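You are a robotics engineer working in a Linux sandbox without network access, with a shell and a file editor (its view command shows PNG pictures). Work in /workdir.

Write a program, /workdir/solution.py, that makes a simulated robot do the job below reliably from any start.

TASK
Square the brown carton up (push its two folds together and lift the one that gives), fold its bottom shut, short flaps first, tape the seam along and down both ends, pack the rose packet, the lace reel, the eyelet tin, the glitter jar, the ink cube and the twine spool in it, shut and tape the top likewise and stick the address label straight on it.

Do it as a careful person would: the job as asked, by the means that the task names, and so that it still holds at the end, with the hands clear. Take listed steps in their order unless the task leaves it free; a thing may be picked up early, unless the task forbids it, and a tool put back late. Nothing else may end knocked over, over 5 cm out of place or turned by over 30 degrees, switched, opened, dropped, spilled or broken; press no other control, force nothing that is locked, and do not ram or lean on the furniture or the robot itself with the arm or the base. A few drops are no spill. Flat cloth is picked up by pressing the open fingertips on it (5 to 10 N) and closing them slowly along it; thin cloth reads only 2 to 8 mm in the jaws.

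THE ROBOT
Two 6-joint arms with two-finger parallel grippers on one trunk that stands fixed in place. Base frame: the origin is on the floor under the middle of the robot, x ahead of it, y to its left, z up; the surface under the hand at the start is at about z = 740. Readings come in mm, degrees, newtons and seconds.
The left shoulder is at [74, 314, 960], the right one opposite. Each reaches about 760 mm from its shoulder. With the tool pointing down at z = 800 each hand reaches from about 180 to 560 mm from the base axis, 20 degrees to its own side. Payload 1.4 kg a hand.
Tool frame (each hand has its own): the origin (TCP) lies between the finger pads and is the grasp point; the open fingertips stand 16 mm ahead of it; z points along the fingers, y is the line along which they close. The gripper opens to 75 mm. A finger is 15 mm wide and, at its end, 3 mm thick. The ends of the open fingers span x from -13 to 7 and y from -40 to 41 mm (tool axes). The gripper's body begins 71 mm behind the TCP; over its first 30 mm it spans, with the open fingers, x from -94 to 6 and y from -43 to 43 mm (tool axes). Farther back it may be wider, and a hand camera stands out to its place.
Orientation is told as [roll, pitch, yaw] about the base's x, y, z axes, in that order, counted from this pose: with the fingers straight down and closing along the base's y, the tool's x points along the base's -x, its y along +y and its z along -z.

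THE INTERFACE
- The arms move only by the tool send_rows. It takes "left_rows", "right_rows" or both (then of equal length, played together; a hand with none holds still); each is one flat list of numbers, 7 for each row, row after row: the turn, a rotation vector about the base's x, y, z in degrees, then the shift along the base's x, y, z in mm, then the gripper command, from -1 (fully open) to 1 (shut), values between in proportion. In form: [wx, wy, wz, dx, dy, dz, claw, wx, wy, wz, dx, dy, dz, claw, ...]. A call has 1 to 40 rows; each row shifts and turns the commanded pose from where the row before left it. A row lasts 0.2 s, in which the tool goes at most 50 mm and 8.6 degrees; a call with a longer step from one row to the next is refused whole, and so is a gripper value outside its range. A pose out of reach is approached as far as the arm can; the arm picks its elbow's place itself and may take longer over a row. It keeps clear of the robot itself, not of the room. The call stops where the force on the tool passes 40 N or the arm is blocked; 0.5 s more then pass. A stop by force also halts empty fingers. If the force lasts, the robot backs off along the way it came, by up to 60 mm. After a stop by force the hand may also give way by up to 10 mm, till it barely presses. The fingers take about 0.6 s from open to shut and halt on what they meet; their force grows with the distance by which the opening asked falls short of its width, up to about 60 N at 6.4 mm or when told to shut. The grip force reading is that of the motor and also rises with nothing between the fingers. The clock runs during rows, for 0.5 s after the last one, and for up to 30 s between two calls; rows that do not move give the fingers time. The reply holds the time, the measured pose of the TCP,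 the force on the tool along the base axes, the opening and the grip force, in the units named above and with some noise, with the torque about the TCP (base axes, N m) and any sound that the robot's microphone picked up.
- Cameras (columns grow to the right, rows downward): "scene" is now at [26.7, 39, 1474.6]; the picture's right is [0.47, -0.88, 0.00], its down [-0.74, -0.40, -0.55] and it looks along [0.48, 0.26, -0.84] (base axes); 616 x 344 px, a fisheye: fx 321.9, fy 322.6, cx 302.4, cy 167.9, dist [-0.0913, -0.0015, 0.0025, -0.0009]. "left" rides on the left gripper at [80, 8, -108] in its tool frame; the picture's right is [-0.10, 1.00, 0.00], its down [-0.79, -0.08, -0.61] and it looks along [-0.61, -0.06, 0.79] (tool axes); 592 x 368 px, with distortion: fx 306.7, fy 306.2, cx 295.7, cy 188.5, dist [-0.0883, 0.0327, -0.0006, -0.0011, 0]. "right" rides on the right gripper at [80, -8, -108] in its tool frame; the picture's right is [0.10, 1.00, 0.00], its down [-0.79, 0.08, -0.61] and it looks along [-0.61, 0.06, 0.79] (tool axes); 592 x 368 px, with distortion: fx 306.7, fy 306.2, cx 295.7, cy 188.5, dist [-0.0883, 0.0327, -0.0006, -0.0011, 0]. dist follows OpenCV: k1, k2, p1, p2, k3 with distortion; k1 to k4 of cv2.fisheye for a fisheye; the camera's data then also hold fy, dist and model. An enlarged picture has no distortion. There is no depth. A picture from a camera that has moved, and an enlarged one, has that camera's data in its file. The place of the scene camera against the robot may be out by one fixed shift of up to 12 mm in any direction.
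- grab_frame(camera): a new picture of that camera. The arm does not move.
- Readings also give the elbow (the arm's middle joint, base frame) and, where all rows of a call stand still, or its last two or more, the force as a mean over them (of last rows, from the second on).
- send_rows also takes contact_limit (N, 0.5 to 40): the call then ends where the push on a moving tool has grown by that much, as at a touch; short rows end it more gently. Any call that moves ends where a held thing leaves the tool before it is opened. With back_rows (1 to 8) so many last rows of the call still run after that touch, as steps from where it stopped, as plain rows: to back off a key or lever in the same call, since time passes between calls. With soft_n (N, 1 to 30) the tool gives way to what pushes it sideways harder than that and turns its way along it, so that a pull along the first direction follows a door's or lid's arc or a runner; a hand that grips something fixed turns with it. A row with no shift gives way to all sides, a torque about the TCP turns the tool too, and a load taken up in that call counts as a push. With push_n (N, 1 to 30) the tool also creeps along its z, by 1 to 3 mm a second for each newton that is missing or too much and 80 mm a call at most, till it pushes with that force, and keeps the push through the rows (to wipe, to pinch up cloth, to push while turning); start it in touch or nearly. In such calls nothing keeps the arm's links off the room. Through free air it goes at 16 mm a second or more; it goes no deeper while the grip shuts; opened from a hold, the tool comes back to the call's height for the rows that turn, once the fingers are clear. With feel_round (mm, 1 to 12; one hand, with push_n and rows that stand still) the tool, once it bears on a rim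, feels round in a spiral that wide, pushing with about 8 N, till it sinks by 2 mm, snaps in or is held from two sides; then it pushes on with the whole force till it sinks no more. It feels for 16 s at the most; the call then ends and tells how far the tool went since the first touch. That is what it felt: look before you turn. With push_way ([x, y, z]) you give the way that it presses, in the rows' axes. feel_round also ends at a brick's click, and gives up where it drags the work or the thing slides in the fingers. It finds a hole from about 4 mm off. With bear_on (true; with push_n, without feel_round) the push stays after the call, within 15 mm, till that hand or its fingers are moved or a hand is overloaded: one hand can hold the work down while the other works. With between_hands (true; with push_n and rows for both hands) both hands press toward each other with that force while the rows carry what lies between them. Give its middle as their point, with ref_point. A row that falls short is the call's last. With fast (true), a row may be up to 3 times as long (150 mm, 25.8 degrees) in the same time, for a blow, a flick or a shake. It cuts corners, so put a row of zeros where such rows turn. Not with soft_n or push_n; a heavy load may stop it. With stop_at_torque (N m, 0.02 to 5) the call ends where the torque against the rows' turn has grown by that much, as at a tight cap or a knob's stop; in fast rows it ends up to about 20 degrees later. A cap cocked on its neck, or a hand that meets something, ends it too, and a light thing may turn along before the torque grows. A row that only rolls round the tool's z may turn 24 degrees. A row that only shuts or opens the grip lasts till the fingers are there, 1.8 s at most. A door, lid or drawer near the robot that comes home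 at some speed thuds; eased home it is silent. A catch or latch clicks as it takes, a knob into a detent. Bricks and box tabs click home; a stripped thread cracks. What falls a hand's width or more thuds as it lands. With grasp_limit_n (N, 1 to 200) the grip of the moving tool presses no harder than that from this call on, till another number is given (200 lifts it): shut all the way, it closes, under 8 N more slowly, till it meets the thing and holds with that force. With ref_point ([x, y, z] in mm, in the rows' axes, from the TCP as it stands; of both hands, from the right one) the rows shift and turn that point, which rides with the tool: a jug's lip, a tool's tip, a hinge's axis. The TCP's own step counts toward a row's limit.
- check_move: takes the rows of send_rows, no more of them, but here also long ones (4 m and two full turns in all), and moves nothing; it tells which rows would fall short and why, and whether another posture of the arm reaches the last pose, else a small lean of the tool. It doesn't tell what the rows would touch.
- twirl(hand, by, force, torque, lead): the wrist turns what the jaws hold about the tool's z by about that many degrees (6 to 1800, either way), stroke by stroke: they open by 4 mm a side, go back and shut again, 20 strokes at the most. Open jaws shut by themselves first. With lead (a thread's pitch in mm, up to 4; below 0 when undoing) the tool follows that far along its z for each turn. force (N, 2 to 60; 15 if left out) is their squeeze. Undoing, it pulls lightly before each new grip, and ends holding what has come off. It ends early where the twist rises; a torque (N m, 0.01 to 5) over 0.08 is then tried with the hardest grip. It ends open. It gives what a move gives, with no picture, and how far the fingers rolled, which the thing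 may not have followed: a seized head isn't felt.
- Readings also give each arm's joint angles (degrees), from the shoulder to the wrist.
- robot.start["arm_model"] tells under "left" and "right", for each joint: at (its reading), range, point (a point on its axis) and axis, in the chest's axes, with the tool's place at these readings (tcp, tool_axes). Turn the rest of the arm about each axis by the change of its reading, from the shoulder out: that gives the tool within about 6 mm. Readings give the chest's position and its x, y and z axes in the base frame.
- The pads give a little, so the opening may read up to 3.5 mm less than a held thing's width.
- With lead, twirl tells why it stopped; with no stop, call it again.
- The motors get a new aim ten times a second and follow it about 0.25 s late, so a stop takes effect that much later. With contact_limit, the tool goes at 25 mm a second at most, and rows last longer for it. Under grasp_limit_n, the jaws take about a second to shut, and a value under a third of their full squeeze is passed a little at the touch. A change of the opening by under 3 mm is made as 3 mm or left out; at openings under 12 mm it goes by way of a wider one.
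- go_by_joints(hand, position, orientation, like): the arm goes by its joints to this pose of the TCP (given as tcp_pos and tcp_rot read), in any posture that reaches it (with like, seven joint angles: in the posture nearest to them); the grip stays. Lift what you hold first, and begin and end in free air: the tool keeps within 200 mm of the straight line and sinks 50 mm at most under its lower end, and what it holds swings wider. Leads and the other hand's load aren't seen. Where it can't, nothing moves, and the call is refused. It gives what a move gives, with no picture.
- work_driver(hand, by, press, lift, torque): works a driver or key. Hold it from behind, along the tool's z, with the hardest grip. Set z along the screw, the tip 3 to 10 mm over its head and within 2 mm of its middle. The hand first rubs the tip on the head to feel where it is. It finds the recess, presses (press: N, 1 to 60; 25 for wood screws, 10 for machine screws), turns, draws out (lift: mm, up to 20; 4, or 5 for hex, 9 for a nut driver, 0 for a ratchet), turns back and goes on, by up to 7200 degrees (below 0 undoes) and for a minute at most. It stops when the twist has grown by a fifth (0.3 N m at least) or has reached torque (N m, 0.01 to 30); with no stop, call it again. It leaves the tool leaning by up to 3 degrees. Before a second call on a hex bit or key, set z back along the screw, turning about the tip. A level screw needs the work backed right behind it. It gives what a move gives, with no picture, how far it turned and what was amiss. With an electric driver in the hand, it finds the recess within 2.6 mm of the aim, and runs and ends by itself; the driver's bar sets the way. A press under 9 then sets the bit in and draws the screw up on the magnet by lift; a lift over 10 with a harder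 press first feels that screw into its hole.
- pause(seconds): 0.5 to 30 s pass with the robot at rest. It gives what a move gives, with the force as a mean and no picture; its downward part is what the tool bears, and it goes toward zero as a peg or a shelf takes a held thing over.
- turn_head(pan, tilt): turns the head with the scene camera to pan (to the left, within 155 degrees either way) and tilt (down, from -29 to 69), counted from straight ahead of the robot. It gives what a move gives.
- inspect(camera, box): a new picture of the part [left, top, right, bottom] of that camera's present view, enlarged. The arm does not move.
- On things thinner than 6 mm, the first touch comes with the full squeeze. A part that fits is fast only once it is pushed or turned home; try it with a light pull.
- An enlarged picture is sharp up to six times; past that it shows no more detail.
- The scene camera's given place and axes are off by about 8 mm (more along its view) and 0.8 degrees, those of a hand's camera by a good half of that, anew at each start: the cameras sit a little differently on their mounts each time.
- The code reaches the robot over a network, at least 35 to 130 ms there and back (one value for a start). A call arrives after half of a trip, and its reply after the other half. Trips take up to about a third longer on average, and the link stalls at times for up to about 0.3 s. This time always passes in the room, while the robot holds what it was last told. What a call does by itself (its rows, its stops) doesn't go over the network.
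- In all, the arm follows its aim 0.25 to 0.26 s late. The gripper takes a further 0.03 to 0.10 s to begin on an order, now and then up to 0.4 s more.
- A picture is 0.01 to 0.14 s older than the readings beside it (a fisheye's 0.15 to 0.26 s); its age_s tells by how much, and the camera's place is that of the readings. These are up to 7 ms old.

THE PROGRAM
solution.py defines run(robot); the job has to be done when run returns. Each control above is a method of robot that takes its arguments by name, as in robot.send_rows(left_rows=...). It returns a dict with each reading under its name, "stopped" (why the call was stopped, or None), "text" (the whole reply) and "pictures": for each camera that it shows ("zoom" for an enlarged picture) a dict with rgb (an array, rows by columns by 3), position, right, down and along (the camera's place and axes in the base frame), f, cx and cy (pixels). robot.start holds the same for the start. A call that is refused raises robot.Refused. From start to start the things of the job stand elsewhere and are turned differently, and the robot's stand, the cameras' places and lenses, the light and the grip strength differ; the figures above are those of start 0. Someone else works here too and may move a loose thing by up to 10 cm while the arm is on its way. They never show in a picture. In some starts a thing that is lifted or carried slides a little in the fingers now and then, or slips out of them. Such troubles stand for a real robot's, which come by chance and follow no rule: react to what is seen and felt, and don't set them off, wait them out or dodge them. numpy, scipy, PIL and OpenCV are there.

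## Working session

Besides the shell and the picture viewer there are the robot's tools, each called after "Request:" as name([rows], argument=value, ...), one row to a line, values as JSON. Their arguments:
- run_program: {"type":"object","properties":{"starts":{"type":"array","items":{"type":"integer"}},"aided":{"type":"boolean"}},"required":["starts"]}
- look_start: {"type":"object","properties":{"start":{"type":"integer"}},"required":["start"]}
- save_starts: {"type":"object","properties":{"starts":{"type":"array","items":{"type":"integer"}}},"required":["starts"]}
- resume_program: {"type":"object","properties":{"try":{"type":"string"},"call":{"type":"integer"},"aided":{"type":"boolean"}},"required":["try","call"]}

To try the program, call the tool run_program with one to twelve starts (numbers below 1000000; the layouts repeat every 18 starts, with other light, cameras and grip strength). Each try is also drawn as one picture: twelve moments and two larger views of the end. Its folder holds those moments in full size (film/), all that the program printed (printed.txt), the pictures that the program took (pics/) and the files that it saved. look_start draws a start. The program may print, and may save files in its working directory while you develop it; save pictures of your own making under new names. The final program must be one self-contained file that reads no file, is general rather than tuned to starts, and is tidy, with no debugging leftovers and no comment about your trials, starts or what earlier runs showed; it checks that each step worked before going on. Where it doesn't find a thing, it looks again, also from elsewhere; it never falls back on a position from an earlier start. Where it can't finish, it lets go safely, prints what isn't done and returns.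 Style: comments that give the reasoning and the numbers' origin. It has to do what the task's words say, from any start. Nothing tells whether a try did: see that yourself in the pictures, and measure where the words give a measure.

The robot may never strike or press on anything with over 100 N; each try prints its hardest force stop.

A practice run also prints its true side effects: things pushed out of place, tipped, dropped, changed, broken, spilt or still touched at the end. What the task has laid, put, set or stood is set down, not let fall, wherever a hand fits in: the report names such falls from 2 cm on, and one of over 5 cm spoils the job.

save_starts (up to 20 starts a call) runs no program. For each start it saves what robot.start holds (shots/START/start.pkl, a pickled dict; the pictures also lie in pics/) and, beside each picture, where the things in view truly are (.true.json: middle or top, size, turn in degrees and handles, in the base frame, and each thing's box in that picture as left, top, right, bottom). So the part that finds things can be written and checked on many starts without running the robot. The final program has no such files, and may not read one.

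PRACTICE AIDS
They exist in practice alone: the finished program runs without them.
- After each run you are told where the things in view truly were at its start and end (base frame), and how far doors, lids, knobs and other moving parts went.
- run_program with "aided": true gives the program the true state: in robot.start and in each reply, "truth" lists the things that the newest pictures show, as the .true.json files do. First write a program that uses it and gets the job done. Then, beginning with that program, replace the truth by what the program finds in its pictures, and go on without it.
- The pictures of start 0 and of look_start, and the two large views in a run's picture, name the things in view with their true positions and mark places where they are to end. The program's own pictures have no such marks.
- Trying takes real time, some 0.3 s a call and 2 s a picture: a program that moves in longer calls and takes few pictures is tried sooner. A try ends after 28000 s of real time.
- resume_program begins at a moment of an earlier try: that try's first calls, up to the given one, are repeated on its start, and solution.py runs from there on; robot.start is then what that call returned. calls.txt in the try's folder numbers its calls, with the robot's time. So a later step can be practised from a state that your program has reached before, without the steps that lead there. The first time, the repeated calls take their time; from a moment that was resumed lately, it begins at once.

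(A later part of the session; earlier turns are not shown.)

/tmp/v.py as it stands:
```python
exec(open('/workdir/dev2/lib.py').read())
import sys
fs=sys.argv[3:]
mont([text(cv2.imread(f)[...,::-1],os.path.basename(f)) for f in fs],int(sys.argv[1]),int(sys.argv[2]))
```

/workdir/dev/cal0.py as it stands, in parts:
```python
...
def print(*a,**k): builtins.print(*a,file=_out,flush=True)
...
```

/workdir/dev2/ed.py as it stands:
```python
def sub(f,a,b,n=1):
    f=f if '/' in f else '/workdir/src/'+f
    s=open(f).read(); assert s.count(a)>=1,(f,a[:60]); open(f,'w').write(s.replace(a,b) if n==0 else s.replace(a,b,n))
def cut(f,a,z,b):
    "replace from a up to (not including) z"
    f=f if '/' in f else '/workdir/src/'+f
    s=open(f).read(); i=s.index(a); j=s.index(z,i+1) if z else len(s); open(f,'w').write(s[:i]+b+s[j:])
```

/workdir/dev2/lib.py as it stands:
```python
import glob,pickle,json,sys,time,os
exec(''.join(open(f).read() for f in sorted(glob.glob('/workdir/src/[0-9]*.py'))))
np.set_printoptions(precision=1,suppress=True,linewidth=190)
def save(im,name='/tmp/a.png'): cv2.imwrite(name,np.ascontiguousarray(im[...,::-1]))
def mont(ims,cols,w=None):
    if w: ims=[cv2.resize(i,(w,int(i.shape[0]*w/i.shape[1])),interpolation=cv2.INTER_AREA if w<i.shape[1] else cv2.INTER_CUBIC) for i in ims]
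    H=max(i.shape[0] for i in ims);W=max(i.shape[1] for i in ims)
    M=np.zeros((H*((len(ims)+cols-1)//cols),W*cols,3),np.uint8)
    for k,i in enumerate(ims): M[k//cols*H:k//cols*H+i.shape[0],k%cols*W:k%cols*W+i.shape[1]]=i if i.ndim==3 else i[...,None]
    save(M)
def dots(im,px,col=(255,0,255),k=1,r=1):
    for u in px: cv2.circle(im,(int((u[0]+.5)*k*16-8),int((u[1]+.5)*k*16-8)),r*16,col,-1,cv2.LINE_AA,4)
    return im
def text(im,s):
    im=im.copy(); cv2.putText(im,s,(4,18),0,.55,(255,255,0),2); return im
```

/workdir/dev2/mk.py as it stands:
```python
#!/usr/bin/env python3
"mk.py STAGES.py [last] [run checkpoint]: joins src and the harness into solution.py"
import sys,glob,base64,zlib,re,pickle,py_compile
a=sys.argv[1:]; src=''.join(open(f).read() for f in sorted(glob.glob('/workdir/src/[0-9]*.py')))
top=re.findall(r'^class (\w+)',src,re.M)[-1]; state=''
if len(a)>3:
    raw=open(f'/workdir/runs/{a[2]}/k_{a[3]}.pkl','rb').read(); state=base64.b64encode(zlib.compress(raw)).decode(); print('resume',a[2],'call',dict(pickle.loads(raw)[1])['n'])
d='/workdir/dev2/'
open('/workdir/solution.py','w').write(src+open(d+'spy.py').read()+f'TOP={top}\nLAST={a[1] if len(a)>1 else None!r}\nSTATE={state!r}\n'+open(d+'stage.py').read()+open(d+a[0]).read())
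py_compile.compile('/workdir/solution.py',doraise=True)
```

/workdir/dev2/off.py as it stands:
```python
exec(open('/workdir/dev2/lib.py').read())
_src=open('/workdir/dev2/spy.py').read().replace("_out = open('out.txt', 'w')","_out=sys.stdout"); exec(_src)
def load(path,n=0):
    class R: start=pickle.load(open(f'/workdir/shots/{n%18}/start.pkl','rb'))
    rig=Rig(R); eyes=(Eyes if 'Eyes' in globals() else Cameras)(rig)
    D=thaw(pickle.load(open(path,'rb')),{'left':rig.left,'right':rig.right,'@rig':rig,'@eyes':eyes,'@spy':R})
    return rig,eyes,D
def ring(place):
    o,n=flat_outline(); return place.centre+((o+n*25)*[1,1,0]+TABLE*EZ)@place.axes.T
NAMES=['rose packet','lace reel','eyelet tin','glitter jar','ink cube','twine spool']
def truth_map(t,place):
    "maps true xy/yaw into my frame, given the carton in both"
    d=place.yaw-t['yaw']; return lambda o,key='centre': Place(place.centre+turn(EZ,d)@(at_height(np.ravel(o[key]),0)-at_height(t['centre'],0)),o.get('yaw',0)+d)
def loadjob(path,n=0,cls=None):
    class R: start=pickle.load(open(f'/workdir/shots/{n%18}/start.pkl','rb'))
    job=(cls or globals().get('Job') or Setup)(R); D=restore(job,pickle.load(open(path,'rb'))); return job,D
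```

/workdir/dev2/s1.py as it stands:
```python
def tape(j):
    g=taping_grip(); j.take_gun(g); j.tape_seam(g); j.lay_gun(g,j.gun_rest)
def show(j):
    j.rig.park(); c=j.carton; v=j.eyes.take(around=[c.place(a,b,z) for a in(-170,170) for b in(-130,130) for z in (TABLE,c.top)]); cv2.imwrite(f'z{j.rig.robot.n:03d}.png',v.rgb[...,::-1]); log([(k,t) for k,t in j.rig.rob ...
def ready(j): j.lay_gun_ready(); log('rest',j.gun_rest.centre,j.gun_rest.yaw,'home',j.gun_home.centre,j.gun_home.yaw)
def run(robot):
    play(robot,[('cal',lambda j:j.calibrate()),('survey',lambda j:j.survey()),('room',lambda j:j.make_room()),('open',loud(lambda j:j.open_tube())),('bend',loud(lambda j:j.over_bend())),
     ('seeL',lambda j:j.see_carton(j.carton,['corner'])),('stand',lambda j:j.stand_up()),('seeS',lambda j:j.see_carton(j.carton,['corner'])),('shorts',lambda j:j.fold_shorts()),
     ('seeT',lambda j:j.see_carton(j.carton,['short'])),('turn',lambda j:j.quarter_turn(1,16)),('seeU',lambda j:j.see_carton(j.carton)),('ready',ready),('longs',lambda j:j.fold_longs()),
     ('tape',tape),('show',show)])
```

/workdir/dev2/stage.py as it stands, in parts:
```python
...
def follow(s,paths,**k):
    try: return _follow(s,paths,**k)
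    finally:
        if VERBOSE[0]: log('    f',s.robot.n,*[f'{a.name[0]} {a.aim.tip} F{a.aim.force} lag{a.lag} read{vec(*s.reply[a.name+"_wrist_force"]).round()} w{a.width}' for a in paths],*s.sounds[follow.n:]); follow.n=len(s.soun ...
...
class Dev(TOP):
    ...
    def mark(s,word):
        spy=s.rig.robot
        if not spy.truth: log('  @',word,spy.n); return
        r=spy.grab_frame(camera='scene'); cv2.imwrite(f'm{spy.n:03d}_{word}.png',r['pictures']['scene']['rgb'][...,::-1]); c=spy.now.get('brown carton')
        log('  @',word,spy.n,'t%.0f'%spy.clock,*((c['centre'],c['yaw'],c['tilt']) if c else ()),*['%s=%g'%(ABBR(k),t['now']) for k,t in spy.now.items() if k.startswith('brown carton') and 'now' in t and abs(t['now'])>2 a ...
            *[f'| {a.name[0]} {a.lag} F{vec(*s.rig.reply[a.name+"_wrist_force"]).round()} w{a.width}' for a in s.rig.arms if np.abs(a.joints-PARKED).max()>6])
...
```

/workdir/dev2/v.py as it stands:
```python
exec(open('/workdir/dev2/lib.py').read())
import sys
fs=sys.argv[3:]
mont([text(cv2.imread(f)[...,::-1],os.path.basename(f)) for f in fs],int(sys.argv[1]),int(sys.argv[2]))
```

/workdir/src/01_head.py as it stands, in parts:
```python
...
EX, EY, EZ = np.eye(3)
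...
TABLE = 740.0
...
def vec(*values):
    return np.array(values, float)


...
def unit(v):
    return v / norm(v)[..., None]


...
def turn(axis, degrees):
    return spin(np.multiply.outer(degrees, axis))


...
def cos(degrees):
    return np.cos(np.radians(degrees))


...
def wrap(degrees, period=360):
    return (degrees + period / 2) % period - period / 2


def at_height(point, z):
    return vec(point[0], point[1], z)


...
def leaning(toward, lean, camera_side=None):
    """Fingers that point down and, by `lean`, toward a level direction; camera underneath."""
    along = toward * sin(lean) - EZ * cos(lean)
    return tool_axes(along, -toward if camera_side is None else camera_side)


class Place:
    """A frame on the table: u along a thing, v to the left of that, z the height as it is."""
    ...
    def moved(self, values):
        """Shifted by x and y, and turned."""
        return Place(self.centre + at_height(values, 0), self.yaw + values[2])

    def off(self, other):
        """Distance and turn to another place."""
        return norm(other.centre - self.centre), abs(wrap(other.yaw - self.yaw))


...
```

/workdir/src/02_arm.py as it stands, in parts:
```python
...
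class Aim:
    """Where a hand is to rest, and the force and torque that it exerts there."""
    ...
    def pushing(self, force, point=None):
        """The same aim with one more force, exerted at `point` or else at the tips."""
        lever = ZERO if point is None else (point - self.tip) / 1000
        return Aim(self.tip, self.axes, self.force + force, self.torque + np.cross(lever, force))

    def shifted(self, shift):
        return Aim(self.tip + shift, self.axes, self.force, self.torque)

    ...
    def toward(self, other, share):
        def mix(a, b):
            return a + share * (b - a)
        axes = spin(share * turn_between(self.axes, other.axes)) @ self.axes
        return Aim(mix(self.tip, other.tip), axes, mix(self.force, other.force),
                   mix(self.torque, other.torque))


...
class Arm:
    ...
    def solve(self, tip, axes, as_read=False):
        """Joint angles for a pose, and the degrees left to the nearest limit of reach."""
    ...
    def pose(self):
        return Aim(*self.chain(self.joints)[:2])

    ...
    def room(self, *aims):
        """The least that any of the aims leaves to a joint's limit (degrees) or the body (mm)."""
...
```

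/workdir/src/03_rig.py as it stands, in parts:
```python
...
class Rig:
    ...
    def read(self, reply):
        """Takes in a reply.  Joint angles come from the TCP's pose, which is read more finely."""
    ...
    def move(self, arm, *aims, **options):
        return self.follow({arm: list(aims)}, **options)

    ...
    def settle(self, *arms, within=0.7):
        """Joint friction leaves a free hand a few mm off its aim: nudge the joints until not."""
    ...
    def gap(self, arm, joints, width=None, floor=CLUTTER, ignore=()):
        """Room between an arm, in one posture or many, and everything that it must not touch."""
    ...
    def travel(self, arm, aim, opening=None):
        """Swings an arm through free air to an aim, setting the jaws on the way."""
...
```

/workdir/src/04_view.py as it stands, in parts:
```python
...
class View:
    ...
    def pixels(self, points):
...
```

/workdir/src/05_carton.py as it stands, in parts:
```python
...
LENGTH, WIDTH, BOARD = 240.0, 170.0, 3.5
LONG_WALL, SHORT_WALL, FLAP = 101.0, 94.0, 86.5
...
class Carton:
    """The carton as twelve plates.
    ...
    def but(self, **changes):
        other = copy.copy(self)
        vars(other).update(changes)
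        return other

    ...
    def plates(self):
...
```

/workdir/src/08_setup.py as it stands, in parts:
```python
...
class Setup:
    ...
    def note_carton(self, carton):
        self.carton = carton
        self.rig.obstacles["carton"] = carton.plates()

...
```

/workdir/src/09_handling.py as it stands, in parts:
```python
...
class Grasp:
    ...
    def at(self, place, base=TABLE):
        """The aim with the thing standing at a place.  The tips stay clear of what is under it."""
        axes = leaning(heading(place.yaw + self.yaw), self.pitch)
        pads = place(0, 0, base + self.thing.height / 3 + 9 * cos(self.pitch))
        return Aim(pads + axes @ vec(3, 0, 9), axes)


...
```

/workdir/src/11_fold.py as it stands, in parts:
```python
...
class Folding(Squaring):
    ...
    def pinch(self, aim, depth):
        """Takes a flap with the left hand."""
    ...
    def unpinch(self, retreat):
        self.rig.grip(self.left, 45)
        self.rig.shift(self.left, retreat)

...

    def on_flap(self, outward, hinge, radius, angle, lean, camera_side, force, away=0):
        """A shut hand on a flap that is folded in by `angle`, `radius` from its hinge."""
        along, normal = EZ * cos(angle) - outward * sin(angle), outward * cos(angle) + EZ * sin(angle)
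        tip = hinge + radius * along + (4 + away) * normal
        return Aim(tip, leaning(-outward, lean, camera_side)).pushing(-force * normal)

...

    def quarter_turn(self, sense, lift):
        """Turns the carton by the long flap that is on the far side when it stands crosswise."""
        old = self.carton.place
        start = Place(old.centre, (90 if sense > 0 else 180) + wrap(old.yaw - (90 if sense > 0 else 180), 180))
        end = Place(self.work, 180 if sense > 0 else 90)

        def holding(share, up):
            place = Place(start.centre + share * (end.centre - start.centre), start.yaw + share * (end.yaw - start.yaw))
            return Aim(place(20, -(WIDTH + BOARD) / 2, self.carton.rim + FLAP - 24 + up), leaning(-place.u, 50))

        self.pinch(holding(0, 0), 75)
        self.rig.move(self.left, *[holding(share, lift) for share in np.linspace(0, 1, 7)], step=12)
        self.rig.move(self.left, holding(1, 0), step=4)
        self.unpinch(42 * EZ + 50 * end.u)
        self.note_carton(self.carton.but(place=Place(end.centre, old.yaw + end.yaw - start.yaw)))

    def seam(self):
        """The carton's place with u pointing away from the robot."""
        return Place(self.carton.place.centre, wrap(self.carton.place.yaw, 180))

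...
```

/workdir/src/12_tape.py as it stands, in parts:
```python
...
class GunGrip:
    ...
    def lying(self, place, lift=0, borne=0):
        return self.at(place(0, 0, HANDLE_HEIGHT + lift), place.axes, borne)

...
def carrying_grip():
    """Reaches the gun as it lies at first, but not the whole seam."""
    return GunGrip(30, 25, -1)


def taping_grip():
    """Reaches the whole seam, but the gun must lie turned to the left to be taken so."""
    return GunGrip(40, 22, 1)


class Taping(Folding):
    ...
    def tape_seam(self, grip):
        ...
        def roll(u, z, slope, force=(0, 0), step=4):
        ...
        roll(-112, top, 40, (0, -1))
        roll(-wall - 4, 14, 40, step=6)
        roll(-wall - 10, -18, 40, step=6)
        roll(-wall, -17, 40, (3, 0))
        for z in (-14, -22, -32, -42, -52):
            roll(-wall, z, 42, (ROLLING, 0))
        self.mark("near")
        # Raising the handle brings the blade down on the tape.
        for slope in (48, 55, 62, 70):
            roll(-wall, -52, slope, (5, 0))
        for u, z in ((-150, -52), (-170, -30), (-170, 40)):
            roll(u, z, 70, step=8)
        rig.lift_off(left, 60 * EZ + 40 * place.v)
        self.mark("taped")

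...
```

```bash
cd /workdir/dev2; cat > /tmp/t.py <<'E'
exec(open('/workdir/dev2/off.py').read())
job,D=loadjob('/workdir/runs/064_start0/k_longs.pkl',0,Taping)
for n,g,pl,side in ((219,carrying_grip(),job.gun_home,-1),(243,taping_grip(),job.gun_rest,1)):
    rig,eyes,H=load(f'/workdir/runs/064_start0/h{n}.pkl'); v=H['view']; P=H['pose']
    pts=np.array([pl(-59,0,782),pl(65,0,782),pl(91,27,797),pl(163,27,797),pl(127,63,797),pl(127,-9,797),pl(233,-33,795)])
    for lift,sh,sv in ((90,0,0),(120,35,0),(130,30,20),(140,60,20),(160,50,20),(130,80,20)):
        a=g.lying(pl,lift).shifted(side*sh*pl.u+sv*pl.v); R=a.axes@P.axes.T
        print(n,lift,sh,v.moved(R,a.tip-R@P.tip).pixels(pts).round().astype(int).tolist(),round(job.right.room(a)))
E
python3 /tmp/t.py
```

```text
219 90 0 [[331, -188], [296, 101], [330, 147], [315, 192], [365, 176], [277, 169], [252, 214]] 50
219 120 35 [[315, -84], [294, 104], [322, 141], [311, 181], [353, 167], [278, 160], [256, 202]] 49
219 130 30 [[273, -113], [270, 88], [300, 126], [293, 169], [333, 153], [258, 147], [241, 192]] 48
219 140 60 [[274, -50], [270, 104], [297, 138], [291, 175], [328, 161], [259, 155], [243, 195]] 46
219 160 50 [[277, -87], [272, 80], [299, 114], [293, 156], [329, 140], [261, 134], [245, 179]] 43
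219 130 80 [[271, -4], [269, 127], [295, 158], [290, 190], [325, 178], [259, 173], [243, 208]] 42
243 90 0 [[278, 280], [293, 113], [251, 64], [260, -76], [190, -9], [320, 4], [394, -237]] 42
243 120 35 [[276, 295], [288, 158], [253, 122], [260, 10], [203, 63], [309, 73], [365, -98]] 35
243 130 30 [[298, 285], [313, 152], [282, 116], [291, 10], [235, 60], [337, 70], [392, -93]] 35
243 140 60 [[295, 306], [309, 184], [279, 155], [287, 58], [235, 103], [330, 112], [381, -35]] 29
243 160 50 [[295, 285], [308, 168], [281, 139], [288, 48], [240, 91], [328, 99], [375, -39]] 30
243 130 80 [[293, 329], [307, 210], [277, 182], [285, 85], [232, 131], [329, 140], [381, -10]] 24
```

Request:
resume_program(try="064_start0", call=241, aided=true)

```text
start 0: the program ran to its end; ended at 644 s after 76 calls; force stops 0; side effects: none; picture: runs/065_start0/film.png
truly, at the start (base frame, mm): brown carton middle [405.0, 35.0, 742.0], turned -90.0 degrees; rose packet middle [387.0, 220.0, 757.0], turned 75.0 degrees; brown carton inside top [360.0, 35.0, 828.0], turned -90.0 degrees; lace reel middle [267.0, 219.0, 753.0], turned 16.0 degrees; eyelet tin middle [332.0, 386.0, 753.0], turned 11.0 degrees; glitter jar middle [620.0, 325.0, 759.0], turned 45.0 degrees; ink cube middle [603.0, 218.0, 752.0], turned 109.0 degrees; twine spool middle [607.0, 117.0, 759.0], turned -140.0 degrees; address label middle [640.0, -180.0, 815.0], turned -90.0 degrees; brown carton back bottom flap middle [311.0, -135.0, 752.0], turned to 0.0 degrees (shut 90.0, open 0.0); brown carton front bottom flap middle [311.0, 35.0, 742.0], turned to 0.0 degrees (shut 90.0, open 0.0); brown carton left bottom flap middle [315.0, 70.0, 749.0], turned to 0.0 degrees (shut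 90.0, open 0.0); brown carton back wall middle [405.0, -135.0, 752.0], turned to 178.0 degrees (shut 90.0, open 0.0); brown carton left wall middle [405.0, 70.0, 749.0], turned to 2.0 degrees (shut 90.0, open 0.0); brown carton back top flap middle [499.0, -135.0, 752.0], turned to 0.0 degrees (shut 90.0, open 0.0); second stapler arm middle [417.0, 485.0, 781.0], turned to -0.0 degrees (shut 0.0, open 9.0)
truly, at the end (base frame, mm): brown carton middle [395.0, -92.0, 876.0], turned 2.0 degrees; rose packet middle [439.0, 373.0, 757.0], turned 11.0 degrees; brown carton inside top [392.0, -6.0, 921.0], turned 2.0 degrees; lace reel middle [267.0, 219.0, 753.0], turned 16.0 degrees; eyelet tin middle [332.0, 386.0, 753.0], turned 11.0 degrees; glitter jar middle [620.0, 325.0, 759.0], turned 45.0 degrees; ink cube middle [603.0, 218.0, 752.0], turned 109.0 degrees; twine spool middle [471.0, 277.0, 759.0], turned -124.0 degrees; address label middle [640.0, -180.0, 815.0], turned -90.0 degrees; second stapler arm middle [417.0, 485.0, 781.0], turned to -0.0 degrees (shut 0.0, open 9.0); parcel tape roll middle [435.0, -590.0, 764.0], turned -90.0 degrees; stapler middle [415.0, 485.0, 756.0], turned -5.0 degrees; red tape gun middle [324.0, -317.0, 769.0], turned 65.0 degrees
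truly, parts that move: brown carton back bottom flap turns from 90 (shut) to 0 (open) degrees: 0 at the start, 0 to 90.5 on the way, 90.4 at the end; brown carton front bottom flap turns from 90 (shut) to 0 (open) degrees: 0 at the start, 0 to 90.4 on the way, 90.4 at the end; brown carton left bottom flap turns from 90 (shut) to 0 (open) degrees: 0 at the start, 0 to 97 on the way, 97 at the end; brown carton back wall turns from 90 (shut) to 0 (open) degrees: 178 at the start, 92.2 to 178 on the way, 92.2 at the end; brown carton left wall turns from 90 (shut) to 0 (open) degrees: 2 at the start, 2 to 87.8 on the way, 87.8 at the end; brown carton back top flap turns from 90 (shut) to 0 (open) degrees: 0 at the start, 0 to 0.1 on the way, 0.1 at the end; second stapler arm turns from 0 (shut) to 9 (open) degrees: -0 at the start, -0 to -0 on the way, -0 at the end; brown carton front top flap turns from 90 (shut) to 0 (open) degrees: 1.1 at the start, -0.4 to 2.1 on the way, -0.4 at the end
```

```bash
cd /workdir/runs/065_start0; cut -c1-200 out.txt | cut -c1-600; tail -3 out.txt | cut -c1-1500; python3 ../../dev2/v.py 2 592 z*.png m*near*
```

```text
  look over 243 lag [-2.8  0.3 -0.7] w 56.2 [324.0, -317.0, 769.0] [[301.0, -409.0, 769.0]] 66.0 0
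  look held 251 lag [ 3.5 -0.5 -2.2] w 21.8 [328.0, -316.0, 828.0] [[305.0, -408.0, 828.0]] 65.0 1
   253  135.0  36.0 70 (0, 0)  -> u  129.1 v -1.9 z  33.8 e 70.9 [ 3.   1.   1.1 -0.  -0.  -0. ] L [ 2. -4.  0.]
   254  160.0  10.0 73 (0, 0)  -> u  156.7 v -1.0 z   9.3 e 73.8 [ 4.6  1.5  1.4  0.   0.  -0.1] L [ 2. -4.  0.]
   255  152.0 -54.0 75 (0, 0)  -> u  151.2 v -2.2 z -56.5 e 76.0 [ 5.   2.6  2.7  0.1  0.  -0.1] L [ 2. -4.  0.]
   256  136.0 -54.0 75 (-3, 0) -> u  136.3 v  1.6 z -54.4 e 76.1 [ 5.   1.8  2.9 -0.1 -0.  -0. ] L [ 3. -4.  1.]
   257  136.0 -54.0 75 (-9, 0) -> u  139.2 v  1.1 z -49.9 e 75.8 [ 5.   1.3  0.8 -0.3 -0.   0.2] L [ 3. -6.  1.] : rip
   258  136.0 -46.0 75 (-9, 0) -> u  138.9 v  1.5 z -44.0 e 76.0 [ 5.   0.5 -0.1 -0.4 -0.   0.5] L [ 3. -6.  1.]
   259  136.0 -36.0 75 (-9, 0) -> u  139.0 v  0.2 z -36.1 e 76.1 [ 5.   0.4 -0.1 -0.5 -0.   0.7] L [ 3. -6.  1.] : rip
   260  136.0 -26.0 75 (-9, 0) -> u  138.8 v -0.7 z -25.3 e 76.0 [ 5.   0.7 -0.5 -0.5 -0.   0.8] L [ 3. -6.  1.]
   261  136.0 -14.0 75 (-9, 0) -> u  139.0 v -0.7 z -14.0 e 75.9 [ 5.   1.1 -0.5 -0.5 -0.   0.8] L [ 3. -6.  1.] : rip
   262  136.0 -12.0 75 (-1, 0) -> u  134.5 v -0.1 z -12.5 e 76.0 [ 5.   1.1 -0.2 -0.2 -0.   0.2] L [ 2. -4.  1.]
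   263  139.0  18.0 73 (0, 0)  -> u  138.1 v -0.8 z  16.2 e 73.9 [ 5.5  1.6  0.7 -0.  -0.   0.1] L [ 3. -5.  1.]
   264  106.0  20.0 72 (0, 0)  -> u  105.2 v -0.6 z  16.3 e 73.1 [ 5.9  1.9  2.5  0.1  0.  -0.1] L [ 3. -5.  1.]
   265  106.0  12.5 72 (0, -4) -> u  103.6 v -1.5 z  11.6 e 73.5 [ 7.1  2.6  2.5  0.2  0.  -0. ] L [ 3. -5.  1.] : rip
   266  104.0  12.5 72 (0, -9) -> u  103.6 v -0.6 z  13.0 e 73.5 [7.2 2.9 2.5 0.2 0.  0.1] L [ 3. -5.  1.]
   267   90.0  12.5 72 (0, -9) -> u  100.8 v  0.0 z  13.0 e 72.0 [1.8 2.9 2.5 0.2 0.  0.3] L [ 3. -5.  1.]
   268   76.0  12.5 72 (0, -9) -> u   79.3 v -2.8 z  13.2 e 72.3 [0.2 4.3 2.5 0.4 0.  0.5] L [ 3. -5.  1.] : rip
   269   62.0  12.5 72 (0, -9) -> u   64.8 v -2.8 z  13.0 e 72.0 [-1.2  5.7  2.5  0.5  0.   0.6] L [ 3. -5.  1.] : rip
  @ half 270 t555 lbf=97 lw=87.7 fbf=90.4 bbf=90.5 | l [ 3.3 -4.6  1. ] F[-3.  1. 19.] w75.0 | r [ 2.9 -4.6 -2.1] F[5. 1. 4.] w21.8
   276   48.0  12.5 69 (0, -9) -> u   48.7 v -0.4 z  12.7 e 69.9 [-1.6  5.9  2.5  0.5  0.   0.7] L [ 0. -3.  2.] : rip
   277   33.8  12.5 67 (0, -9) -> u   33.7 v  1.9 z  12.6 e 67.1 [-1.5  4.9  2.5  0.4  0.   0.6] L [ 0. -3.  2.] : rip
   278   19.6  12.5 64 (0, -9) -> u   18.3 v  0.7 z  12.7 e 64.6 [-0.8  4.6  2.5  0.4  0.   0.6] L [ 0. -3.  2.]
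   279    5.5  12.5 61 (0, -9) -> u    5.0 v  0.6 z  12.8 e 62.0 [-0.6  4.3  2.5  0.3  0.   0.5] L [ 0. -3.  2.] : rip
   280   -8.7  12.5 58 (0, -9) -> u  -13.1 v -0.0 z  12.4 e 59.9 [1.6 4.3 2.5 0.4 0.  0.6] L [ 0. -3.  2.] : rip
   281  -22.9  12.5 56 (0, -9) -> u  -23.7 v  0.4 z  12.3 e 57.0 [2.  4.1 2.5 0.3 0.  0.3] L [ 0. -3.  2.]
   282  -37.1  12.5 53 (0, -9) -> u  -36.5 v  0.2 z  12.5 e 54.4 [1.7 4.  2.5 0.3 0.  0.3] L [ 0. -3.  2.] : rip
   283  -51.3  12.5 50 (0, -9) -> u  -48.8 v  1.5 z  12.2 e 51.4 [0.4 3.2 2.5 0.1 0.  0.3] L [ 0. -3.  2.] : rip
   284  -65.5  12.5 48 (0, -9) -> u  -68.6 v -0.4 z  12.2 e 49.1 [2.  3.4 2.5 0.1 0.  0.3] L [ 0. -3.  2.] : rip
   285  -79.6  12.5 45 (0, -9) -> u  -80.8 v -0.1 z  12.3 e 46.4 [2.6 3.5 2.5 0.1 0.  0.2] L [ 0. -3.  2.]
   286  -93.8  12.5 42 (0, -9) -> u  -94.2 v  0.5 z  12.1 e 43.7 [2.8 3.3 2.5 0.2 0.  0.3] L [ 0. -3.  1.] : rip
   287 -108.0  12.5 40 (0, -9) -> u -108.1 v  0.7 z  12.0 e 40.9 [2.8 2.9 2.5 0.1 0.  0.1] L [ 0. -3.  1.] : rip
   288 -112.0  12.5 40 (0, -1) -> u -111.6 v -2.5 z   9.5 e 40.6 [ 2.6  4.2  2.5  0.5  0.  -0. ] L [ 0. -3.  1.]
   289 -140.0  14.0 40 (0, 0)  -> u -138.1 v -1.7 z  13.3 e 39.9 [ 1.6  5.   2.8  0.9  0.  -0.2] L [ 0. -3.  1.]
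   290 -146.0 -18.0 40 (0, 0)  -> u -144.0 v  0.9 z -18.1 e 39.9 [ 0.6  4.6  2.9  1.   0.  -0.3] L [ 0. -3.  1.]
   291 -136.0 -17.0 40 (3, 0)  -> u -137.7 v  1.0 z -17.3 e 40.4 [ 0.6  4.1  3.   0.9  0.  -0.4] L [-0. -3.  1.] : rip
   292 -136.0 -14.0 42 (9, 0)  -> u -134.8 v -1.6 z -14.1 e 42.2 [ 0.6  4.8  3.1  0.9  0.  -0. ] L [-1. -3. -0.]
   293 -136.0 -22.0 42 (9, 0)  -> u -134.4 v  0.4 z -16.6 e 41.9 [0.6 4.7 0.4 0.6 0.  0.1] L [-1. -3. -0.]
   294 -136.0 -32.0 42 (9, 0)  -> u -134.2 v  4.0 z -26.3 e 41.7 [ 0.6  2.7 -2.5  0.   0.   0.2] L [-1. -3. -0.] : rip
   295 -136.0 -42.0 42 (9, 0)  -> u -133.8 v  5.6 z -36.3 e 41.8 [ 0.6 -0.2 -5.3 -0.6 -0.   0.2] L [-1. -3. -0.]
   296 -136.0 -52.0 42 (9, 0)  -> u -134.2 v  4.1 z -48.6 e 41.4 [ 0.6 -2.2 -7.  -0.9 -0.   0.1] L [-1. -3. -0.] : rip
  @ near 297 t602 bbf=90.4 lbf=97 fbf=90.4 lw=87.8 | l [-0.5 -3.  -0. ] F[ 3. -0. 19.] w0.0 | r [-0.5  1.   7.8] F[-6.  0. -2.] w22.0
   298 -136.0 -52.0 48 (5, 0)  -> u -133.2 v -1.2 z -53.8 e 47.3 [ 0.6 -1.6 -6.1 -0.7 -0.   0. ] L [ 0. -4.  1.]
   299 -136.0 -52.0 55 (5, 0)  -> u -136.6 v -0.9 z -56.3 e 54.9 [ 0.6 -1.2 -4.  -0.4 -0.  -0.3] L [ 0. -4.  1.] : snap
   300 -136.0 -52.0 62 (5, 0)  -> u -139.4 v  1.2 z -53.2 e 62.2 [ 0.6 -1.7 -3.4 -0.4 -0.  -0.6] L [ 0. -4.  1.]
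   301 -136.0 -52.0 70 (5, 0)  -> u -142.9 v  9.5 z -46.6 e 70.2 [ 0.6 -6.5 -6.1 -1.3 -0.  -1.3] L [ 0. -4.  1.]
   302 -150.0 -52.0 70 (0, 0)  -> u -157.4 v -9.9 z -60.1 e 71.1 [ 4.3 -1.5 -2.  -0.5 -0.  -1.1] L [ 1. -5.  1.]
   303 -170.0 -30.0 70 (0, 0)  -> u -171.6 v -6.3 z -34.3 e 70.7 [ 5.1  1.6  0.1  0.1  0.  -0.7] L [ 1. -5.  1.]
   304 -170.0  40.0 70 (0, 0)  -> u -168.9 v -4.5 z  37.3 e 70.6 [ 4.5  3.8  1.5  0.4  0.  -0.3] L [ 1. -5.  1.]
  @ taped 307 t619 bbf=90.4 lbf=97 fbf=90.4 lw=87.8 | l [ 0.8 -1.  -3.1] F[-2. -0. -2.] w0.0 | r [-1.8 -3.6 -2.6] F[-1. -2. -6.] w21.8
== tape call 313 t637
[('red tape gun', {'name': 'red tape gun', 'centre': [324.0, -317.0, 769.0], 'size': [307.0, 125.0, 58.0], 'yaw': 65.0, 'tilt': 0, 'foot_top_z': [740.0, 798.0], 'handles': [[301.0, -409.0, 769.0]]}), 
== show call 317 t644
real 291
[('red tape gun', {'name': 'red tape gun', 'centre': [324.0, -317.0, 769.0], 'size': [307.0, 125.0, 58.0], 'yaw': 65.0, 'tilt': 0, 'foot_top_z': [740.0, 798.0], 'handles': [[301.0, -409.0, 769.0]]}), ('parcel tape roll', {'name': 'parcel tape roll', 'centre': [435.0, -590.0, 764.0], 'size': [104.0, 104.0, 48.0], 'yaw': -90.0, 'tilt': 0, 'foot_top_z': [740.0, 788.0]})]
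== show call 317 t644
real 291
```

View /tmp/a.png

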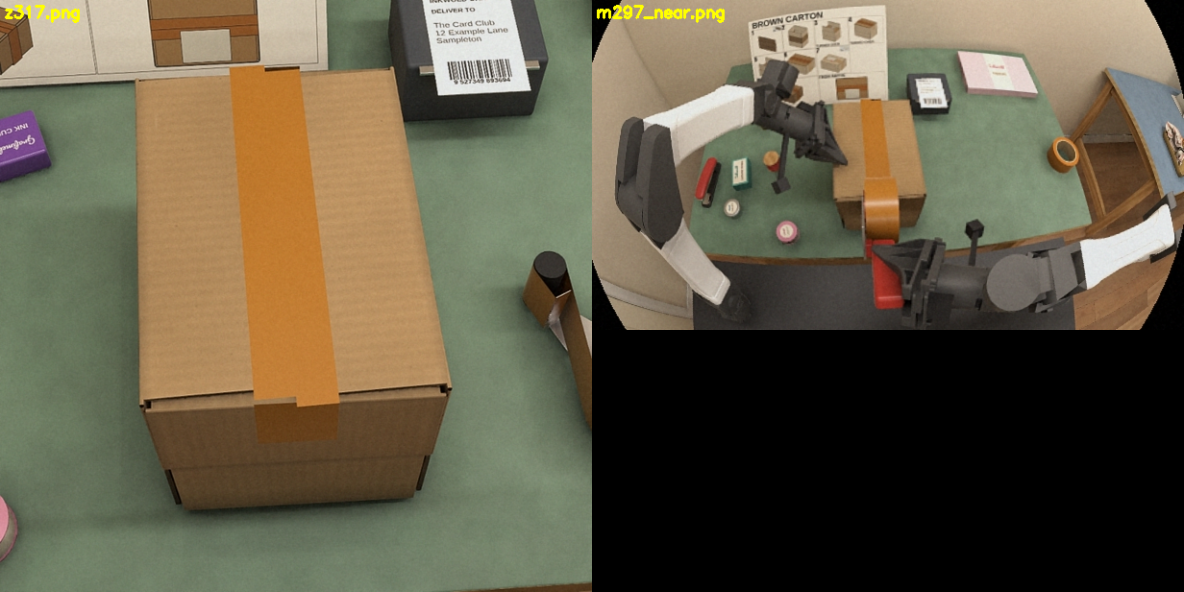

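```bash
cd /workdir; sed -n '/^def run/,$p' runs/050_start0/solution.py; cut -c1-250 runs/050_start0/out.txt; ls runs/050_start0
```

```text
def run(robot):
    b=fresh(robot)
    def go(c,F,out=0,step=4):
        goal={h:loaded(h,c+N*SIDE[h]*(91+out),rot(N,-15)@frame(-N*SIDE[h]*.74-EZ*.67,x=-U),-SIDE[h]*F*N,1) for h in SIDE}
        n=max(len(b.line(h,g[0],g[1],None,step,4,b.tc[h])) for h,g in goal.items())
        return b.tplay({h:[(p,R,g[2]) for p,R,_ in b.line(h,g[0],g[1],start=b.tc[h],n=n)] for h,g in goal.items()})
    F=12
    for u,z in ((0,905),(0,870),(0,855),(0,845),(0,835),(-100,870),(-100,845),(100,870),(-25,832)):
        C,U=stand(b); U=U*np.sign(U[0]); N=np.cross(EZ,U); c=C+u*U+z*EZ
        go(c,0,20,20); go(c,0); go(c,F); z0=b.tip('left')[2]; go(c+10*EZ,F,step=3); b.st(f'{u} {z} z0 %.0f'%z0,SIDE)
        if z==832: break
        go(c,F); go(c,0); go(c,0,20,10)
    for j,(x,z) in enumerate(((0,860),(0,885),(0,905),(0,915),(0,922),(0,930),(0,935),(20,900),(50,875),(60,845),(60,838))):
        go((c+x*U)*[1,1,0]+z*EZ,F,step=4); b.st(f'd{j}',SIDE,True)
    c=(c+x*U)*[1,1,0]+z*EZ; go(c,0); go(c,0,40,10); b.st('e',[],True)
0 905 z0 909 t464 [380.0, -81.0, 885.0] -2.0 90 fbf=90.4 bbf=90.5 lbf=98.1 rw=87.9 | l [387.1  91.9 918.2] e [  3.2   9.4 -10.4] F [0.8, 6.6, -0.9] w 0.0 | r [380.3 -84.  917.1] e [  1.2 -10.2 -11.3] F [-0.3, -6.8, -2.4] w 0.0
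0 870 z0 874 t475 [380.0, -81.0, 885.0] -2.0 90 fbf=90.4 bbf=90.5 lbf=98.1 rw=87.9 | l [386.5  92.7 882.8] e [  2.5   9.3 -10.9] F [0.9, 5.5, -1.7] w 0.0 | r [380.7 -83.1 882.6] e [  1.4 -10.3 -11. ] F [-0.6, -6.0, -2.0] w 0.0
0 855 z0 859 t485 [380.0, -80.0, 888.0] -1.0 91 bbf=90.4 fbf=90.3 lbf=98 rw=87.9 | l [386.4  92.9 868.1] e [  2.9   9.  -10.6] F [1.1, 4.9, -2.5] w 0.0 | r [379.7 -82.8 869.4] e [  0.8 -10.6  -9.2] F [-0.9, -5.4, -3.0] w 0.0
0 845 z0 849 t495 [380.0, -80.0, 886.0] -1.0 90 bbf=90.4 fbf=90.3 lbf=98 rw=87.9 | l [385.1  93.3 858. ] e [  2.8   8.8 -10.7] F [0.0, 4.6, -1.7] w 0.0 | r [381.5 -82.5 858.7] e [  1.3 -10.7  -9.8] F [0.4, -5.1, -2.5] w 0.0
0 835 z0 840 t505 [380.0, -78.0, 886.0] -1.0 91 bbf=90.4 fbf=90.3 lbf=98 rw=87.9 | l [383.5  94.1 847. ] e [  2.6   9.1 -11.6] F [0.1, 6.3, -1.9] w 0.0 | r [380.1 -81.3 851. ] e [  1.4 -10.   -7.6] F [-1.1, -7.3, -1.7] w 0.0
-100 870 z0 875 t516 [379.0, -79.0, 881.0] -1.0 90 lbf=98 fbf=90.3 bbf=90.4 | l [284.4  96.5 884.3] e [ 3.1  7.8 -9.2] F [0.2, 5.1, -2.5] w 0.0 | r [279.9 -79.5 884.5] e [ 0.3 -9.3 -9.2] F [0.3, -5.3, -2.8] w 0.0
-100 845 z0 851 t527 [378.0, -79.0, 882.0] -1.0 90 lbf=98 fbf=90.3 | l [281.4  96.  860.3] e [ 1.9  6.8 -8.2] F [-0.8, 5.5, -1.7] w 0.0 | r [277.3 -79.1 861.2] e [-0.6 -9.5 -7.5] F [-0.9, -7.1, -2.2] w 0.0
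100 870 z0 875 t538 [376.0, -80.0, 882.0] 0.0 90 rw=87.9 bbf=90.4 fbf=90.3 lbf=97.9 | l [477.8  92.  883.9] e [ 2.9  9.8 -9.9] F [-0.2, 6.0, -2.5] w 0.0 | r [474.7 -83.8 885.3] e [  2.2 -12.9  -8.3] F [-0.4, -5.0, -1.9] w 0.0
-25 832 z0 838 t550 [378.0, -79.0, 883.0] 0.0 90 fbf=90.3 bbf=90.4 lbf=97.9 | l [354.   94.3 846.3] e [ 1.3  8.  -9.4] F [-0.6, 5.8, -2.5] w 0.0 | r [350.9 -80.9 848.5] e [  0.2 -10.2  -7.1] F [-1.6, -5.9, -2.1] w 0.0
d0 t552 [382.0, -80.0, 896.0] -1.0 90 fbf=90.3 bbf=90.4 lbf=97.9 | l [354.2  94.  865.1] e [ 1.6  7.6 -8.6] F [0.7, 5.6, -2.1] w 0.0 | r [350.5 -82.  866.5] e [ -0.  -11.2  -7.1] F [0.6, -4.4, -2.4] w 0.0
d1 t554 [388.0, -79.0, 912.0] 0.0 90 fbf=90.3 bbf=90.4 lbf=97.9 | l [353.   94.2 890.5] e [ 0.6  7.8 -8.1] F [2.3, 8.0, -1.7] w 0.0 | r [350.3 -81.3 891. ] e [ -0.  -10.5  -7.5] F [0.6, -7.0, -2.3] w 0.0
d2 t556 [392.0, -79.0, 921.0] 0.0 89 fbf=90.3 bbf=90.4 lbf=97.9 | l [353.6  94.5 910.1] e [ 1.2  8.1 -8.4] F [3.1, 5.5, -0.7] w 0.0 | r [350.  -81.6 910.2] e [ -0.3 -10.7  -8.3] F [0.1, -6.3, -2.9] w 0.0
d3 t557 [393.0, -79.0, 925.0] 0.0 90 fbf=90.3 bbf=90.4 | l [352.7  94.4 918.9] e [ 0.3  7.9 -9.6] F [0.8, 6.3, -2.1] w 0.0 | r [349.5 -81.6 921.1] e [ -0.7 -10.7  -7.4] F [-0.2, -6.6, -1.7] w 0.0
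d4 t558 [391.0, -80.0, 906.0] -1.0 90 fbf=90.3 bbf=90.4 rw=87.9 | l [353.9  94.2 925.6] e [ 1.6  7.7 -9.9] F [-1.4, 7.1, -1.8] w 0.0 | r [350.7 -82.3 927.5] e [  0.5 -11.5  -7.9] F [0.3, -7.4, -3.9] w 0.0
d5 t559 [355.0, -80.0, 882.0] -179.0 91 fbf=90.3 bbf=90.4 | l [353.9  94.1 933.1] e [  1.6   7.7 -10.4] F [0.2, 5.8, -2.0] w 0.0 | r [351.2 -82.3 935.3] e [  1.  -11.5  -8.1] F [0.4, -4.3, -1.9] w 0.0
d6 t560 [354.0, -80.0, 887.0] -180.0 91 fbf=90.3 bbf=90.4 | l [353.6  94.  938.1] e [  1.3   7.6 -10.4] F [0.2, 6.1, -1.0] w 0.0 | r [350.  -82.2 939.7] e [ -0.2 -11.3  -8.7] F [0.2, -6.9, -2.2] w 0.0
d7 t563 [367.0, -79.0, 856.0] 179.0 89 fbf=90.2 bbf=90.3 | l [374.2  93.  907.2] e [ 2.   7.3 -6.4] F [-2.1, 7.3, 0.3] w 0.0 | r [371.1 -82.6 907.4] e [  1.1 -11.8  -6.1] F [-2.5, -9.3, 1.4] w 0.0
d8 t566 [384.0, -79.0, 835.0] 180.0 90 fbf=90.2 bbf=90.3 lbf=94.6 | l [403.1  93.6 881.7] e [ 1.1  8.9 -7. ] F [-2.1, 5.1, 0.4] w 0.0 | r [400.8 -82.4 882.8] e [  1.  -11.5  -5.8] F [-3.2, -5.6, -0.2] w 0.0
d9 t568 [383.0, -80.0, 809.0] 180.0 89 fbf=90.2 bbf=90.3 lbf=94.5 | l [413.3  92.9 851.9] e [ 1.3  8.5 -6.8] F [-5.2, 4.0, -1.0] w 0.0 | r [410.9 -82.8 852.2] e [  1.1 -11.9  -6.4] F [-0.8, -5.7, 1.8] w 0.0
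d10 t570 [381.0, -80.0, 804.0] 180.0 90 fbf=90.2 bbf=90.3 lbf=94.5 | l [413.4  93.1 844.6] e [ 1.4  8.7 -7.1] F [0.4, 5.2, 1.6] w 0.0 | r [411.4 -82.5 845.8] e [  1.6 -11.6  -5.8] F [0.2, -5.1, 0.9] w 0.0
e t573 [381.0, -80.0, 792.0] 180.0 90 fbf=90.2 bbf=90.3
calls.txt
d0.png
d1.png
d10.png
d2.png
d3.png
d4.png
d5.png
d6.png
d7.png
d8.png
d9.png
e.png
film
film.png
out.txt
pics
printed.txt
solution.py
```

```bash
cd /workdir/dev2; cat > /tmp/e.py <<'E'
exec(open('/workdir/dev2/ed.py').read())
cut('11_fold.py','    def quarter_turn(','    def on_flap(' if False else '    def seam(','''    def quarter_turn(self, sense, centre, lift):
        """Turns the carton by the long flap that is on the far side when it stands crosswise."""
        old = self.carton.place
        start = Place(old.centre, (90 if sense > 0 else 180) + wrap(old.yaw - (90 if sense > 0 else 180), 180))
        end = Place(centre, 180 if sense > 0 else 90)

        def holding(share, up):
            place = Place(start.centre + share * (end.centre - start.centre), start.yaw + share * (end.yaw - start.yaw))
            return Aim(place(20, -(WIDTH + BOARD) / 2, self.carton.rim + FLAP - 24 + up), leaning(-place.u, 50))

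        self.pinch(holding(0, 0), 75)
        self.rig.move(self.left, *[holding(share, lift) for share in np.linspace(0, 1, 7)], step=12)
        self.rig.move(self.left, holding(1, 0), step=4)
        self.unpinch(42 * EZ + 50 * end.u)
        self.note_carton(self.carton.but(place=Place(end.centre, old.yaw + end.yaw - start.yaw)))

''')
sub('12_tape.py','''        for slope in (48, 55, 62, 70):
            roll(-wall, -52, slope, (5, 0))
        for u, z in ((-150, -52), (-170, -30), (-170, 40)):
            roll(u, z, 70, step=8)''','''        for slope in (48, 54, 60):
            roll(-wall, -52, slope, (5, 0))
        for u, z in ((-150, -50), (-165, -20), (-165, 40)):
            roll(u, z, 62, step=8)''')
sub('09_handling.py','''        pads = place(0, 0, base + self.thing.height / 3 + 9 * cos(self.pitch))
''','''        pads = place(0, 0, base + self.thing.height - 6)
''')
sub('09_handling.py','''The tips stay clear of what is under it."""''','''A high hold leaves room to its neighbours."""''')
E
python3 /tmp/e.py; cat > ../src/13_pack.py <<'E'


# ------------------------------------------------------------------- turning over, packing

FLOOR = TABLE + 2 * BOARD

# The short flaps will sweep both ends of the box, so everything goes into three rows across its
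# middle.  Each entry: the things that may take it, where it is set down (u to the right, v away
# from the robot, height of what it stands on) and the v that it is then pushed to, for the hand
# is too wide to set anything down beside a wall.
LAYOUT = ((("rose packet",), (0, -18, 0), -58),
          (("lace reel", "eyelet tin"), (28, 18, 0), 57),
          (("lace reel", "eyelet tin"), (-28, 18, 0), 57),
          (("glitter jar", "twine spool"), (25, 0, 0), None),
          (("glitter jar", "twine spool"), (-25, 0, 0), None),
          (("ink cube",), (0, 0, 38), None))


class Packing(Taping):
    """Turns the carton right way up and fills it."""

    def turn_over(self):
        """Held between two fingertips below and behind its middle, the lifted carton swings over."""
        rig, place = self.rig, self.seam()
        inward = {arm: -arm.side * place.v for arm in rig.arms}
        # The walls are slippery to the fingers' corners, but not to their backs.
        aims = {arm: Aim(place(-25, 0, TABLE + 96) - (WIDTH / 2 + BOARD + 1) * way,
                         turn(place.v, -15) @ leaning(way, 48, -place.u)) for arm, way in inward.items()}

        def both(*stages, **options):
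            rig.follow({arm: [aim.shifted(u * place.u + z * EZ - out * inward[arm]).pushing(force * inward[arm])
                              for u, z, out, force in stages] for arm, aim in aims.items()}, **options)

        for arm, aim in aims.items():
            rig.travel(arm, aim.shifted(20 * EZ - 25 * inward[arm]), 0)
        both((0, 0, 10, 0))
        rig.settle(*rig.arms, within=1.5)
        both((0, 0, 0, 0), (0, 0, -2, 3), step=3, rest=1)
        aims = {arm: aim.shifted(inward[arm] * ((arm.pose.tip - aim.tip) @ inward[arm])) for arm, aim in aims.items()}
        both((0, 0, 0, 8), step=4, rest=1)
        self.mark("squeezed")
        both((0, 102, 0, 8), step=4, rest=8)
        self.mark("hanging")
        both((20, 65, 0, 8), (50, 40, 0, 8), (60, 10, 0, 8), (60, -5, 0, 8), step=4, rest=1)
        self.mark("down")
        both((60, -5, 0, 0), (60, -5, 10, 0), step=4)
        both((60, 30, 35, 0))
        self.note_carton(Carton(Place(place(10, 0, 0), self.carton.place.yaw), corner=180 - self.carton.corner, shut_below=True))

    def crosswise(self):
        """The carton's place with u to the right."""
        return Place(self.carton.place.centre, -90 + wrap(self.carton.place.yaw + 90, 180))

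    def way_in(self, aim, opening):
        """Aims from above the flaps down to one in the box.  High up, the hand has to lean to reach."""
        outward = unit(at_height(aim.tip - self.left.points[0], 0))
        middle = self.crosswise()(0, 0, 0)
        way = []
        for z, lean, share in ((TABLE + 228, 14, 0.5), (TABLE + 165, 5, 0.5), (TABLE + 115, 0, 0.3)):
            tip = at_height(aim.tip + share * (middle - aim.tip), z)
            way.append(Aim(tip, turn(np.cross(outward, EZ), lean) @ aim.axes))
        return way + [aim.shifted(45 * EZ), aim]
E
cat > /tmp/t.py <<'E'
exec(open('/workdir/dev2/off.py').read())
job,D=loadjob('/workdir/runs/065_start0/k_show.pkl',0,Packing); L=job.left; rig=job.rig
rig.obstacles={}; rig.terrain=None
for C in ((345,-10),(345,-45),(385,-45)):
  job.note_carton(Carton(Place(vec(*C,0),-90),shut_below=True)); p=job.crosswise(); rig.obstacles['carton']=[b for b in job.carton.plates() if b.centre[2]>760]
  for u,v,z,pitch,w in ((0,-18,18,0,58),(0,-18,18,6,58),(28,18,10,12,60),(-28,18,10,-8,60),(25,0,24,10,52),(-25,0,24,-6,52),(0,0,47,0,56),(28,26,8,12,0),(-28,26,8,-8,0),(0,-28,8,0,0)):
    aim=Aim(p(u,v,FLOOR+z),leaning(p.u,pitch)); way=job.way_in(aim,w); fine=[a.toward(b,s) for a,b in zip(way,way[1:]) for s in (0,.5)]+[aim]
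    q=[L.solve(a.tip,a.axes)[0] for a in fine]; print(C,u,v,pitch,'gap',rig.gap(L,q,w,0).round().astype(int),'room',[int(L.room(a)) for a in fine])
E
python3 /tmp/t.py; sed -i "s/j.quarter_turn(1,16)/j.quarter_turn(1,j.work,16)/; s/('tape',tape),('show',show)\]/('tape',tape),('show',show),('seeV',lambda j:j.see_carton(j.carton)),('flip',loud(lambda j:j.turn_over())),('seeW',lambda j:j.see_carton(j.carton,['corner'])),\n     ('back',lambda j:j.quarter_turn(-1,j.work-50*EX,16)),('seeX',lambda j:j.see_carton(j.carton))]/" s1.py; ./mk.py s1.py seeX 065_start0 show
```

```text
(345, -10) 0 -18 0 gap [51 34 19 15 12 10  7  7  7] room [18, 18, 17, 18, 19, 24, 28, 32, 36]
(345, -10) 0 -18 6 gap [51 34 19 16 12 10  5  5  5] room [25, 25, 24, 26, 27, 32, 36, 40, 44]
(345, -10) 28 18 12 gap [60 39 24 18 11  9  6  6  6] room [30, 30, 29, 29, 30, 34, 38, 41, 43]
(345, -10) -28 18 -8 gap [60 39 23 17 11  9  6  6  6] room [7, 7, 7, 8, 9, 14, 19, 23, 27]
(345, -10) 25 0 10 gap [61 43 31 29 28 21 16 16 16] room [28, 28, 27, 28, 29, 32, 35, 39, 43]
(345, -10) -25 0 -6 gap [60 42 31 28 28 28 14  6  6] room [11, 11, 10, 12, 13, 17, 21, 25, 29]
(345, -10) 0 0 0 gap [59 41 29 26 26 26 25 21 18] room [17, 17, 16, 17, 18, 19, 21, 25, 29]
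(345, -10) 28 26 12 gap [76 63 49 40 22 16 12 12 12] room [30, 29, 28, 29, 29, 33, 36, 38, 40]
(345, -10) -28 26 -8 gap [76 61 48 34 20 16  9  8  8] room [7, 7, 6, 7, 8, 14, 19, 22, 26]
(345, -10) 0 -28 0 gap [73 54 43 33 21 14 10 10 10] room [18, 18, 18, 19, 20, 26, 31, 35, 39]
(345, -45) 0 -18 0 gap [52 34 19 16 12 10  7  7  7] room [13, 13, 12, 13, 13, 18, 23, 27, 30]
(345, -45) 0 -18 6 gap [52 35 20 16 12 10  5  5  5] room [22, 22, 21, 22, 23, 27, 32, 36, 39]
(345, -45) 28 18 12 gap [60 39 24 18 11  9  6  6  6] room [28, 27, 25, 25, 23, 25, 26, 28, 30]
(345, -45) -28 18 -8 gap [59 39 23 17 11  9  6  6  6] room [1, 0, -1, 0, 0, 6, 12, 16, 17]
(345, -45) 25 0 10 gap [61 44 31 29 28 21 16 16 16] room [26, 25, 24, 24, 24, 26, 27, 30, 32]
(345, -45) -25 0 -6 gap [60 42 31 28 28 28 14  6  6] room [5, 5, 3, 4, 5, 10, 15, 19, 23]
(345, -45) 0 0 0 gap [59 41 29 27 26 26 25 21 18] room [13, 12, 10, 11, 11, 13, 15, 19, 22]
(345, -45) 28 26 12 gap [76 63 48 40 22 16 12 12 12] room [27, 26, 25, 24, 21, 23, 23, 26, 27]
(345, -45) -28 26 -8 gap [76 61 48 34 20 16  9  8  8] room [0, 0, 0, -1, -1, 5, 11, 14, 15]
(345, -45) 0 -28 0 gap [73 54 43 34 21 14 10 10 10] room [14, 13, 12, 13, 14, 20, 26, 30, 33]
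(385, -45) 0 -18 0 gap [51 34 19 15 12 10  7  7  7] room [8, 7, 5, 5, 6, 10, 14, 16, 18]
(385, -45) 0 -18 6 gap [51 34 19 16 12 10  5  5  5] room [18, 17, 15, 16, 16, 20, 24, 26, 28]
(385, -45) 28 18 12 gap [60 39 24 18 11  9  6  6  6] room [19, 18, 15, 13, 10, 12, 13, 15, 16]
(385, -45) -28 18 -8 gap [60 41 27 22 18 10  6  6  6] room [-10, -11, -11, -10, -10, -7, 1, 3, 5]
(385, -45) 25 0 10 gap [61 43 31 29 28 21 16 16 16] room [19, 18, 15, 14, 12, 14, 15, 17, 19]
(385, -45) -25 0 -6 gap [60 42 31 28 28 28 14  6  6] room [0, -2, -7, -5, -4, 1, 7, 10, 12]
(385, -45) 0 0 0 gap [59 41 29 26 26 26 25 21 18] room [7, 5, 2, 2, 1, 4, 5, 8, 10]
(385, -45) 28 26 12 gap [76 63 49 40 22 16 12 12 12] room [18, 17, 14, 12, 9, 10, 10, 12, 14]
(385, -45) -28 26 -8 gap [77 63 54 39 29 20  9  8  8] room [-10, -11, -11, -10, -9, -6, -3, 1, 2]
(385, -45) 0 -28 0 gap [72 54 43 33 21 14 10 10 10] room [9, 8, 6, 7, 7, 14, 18, 20, 22]
resume 065_start0 call 317
```

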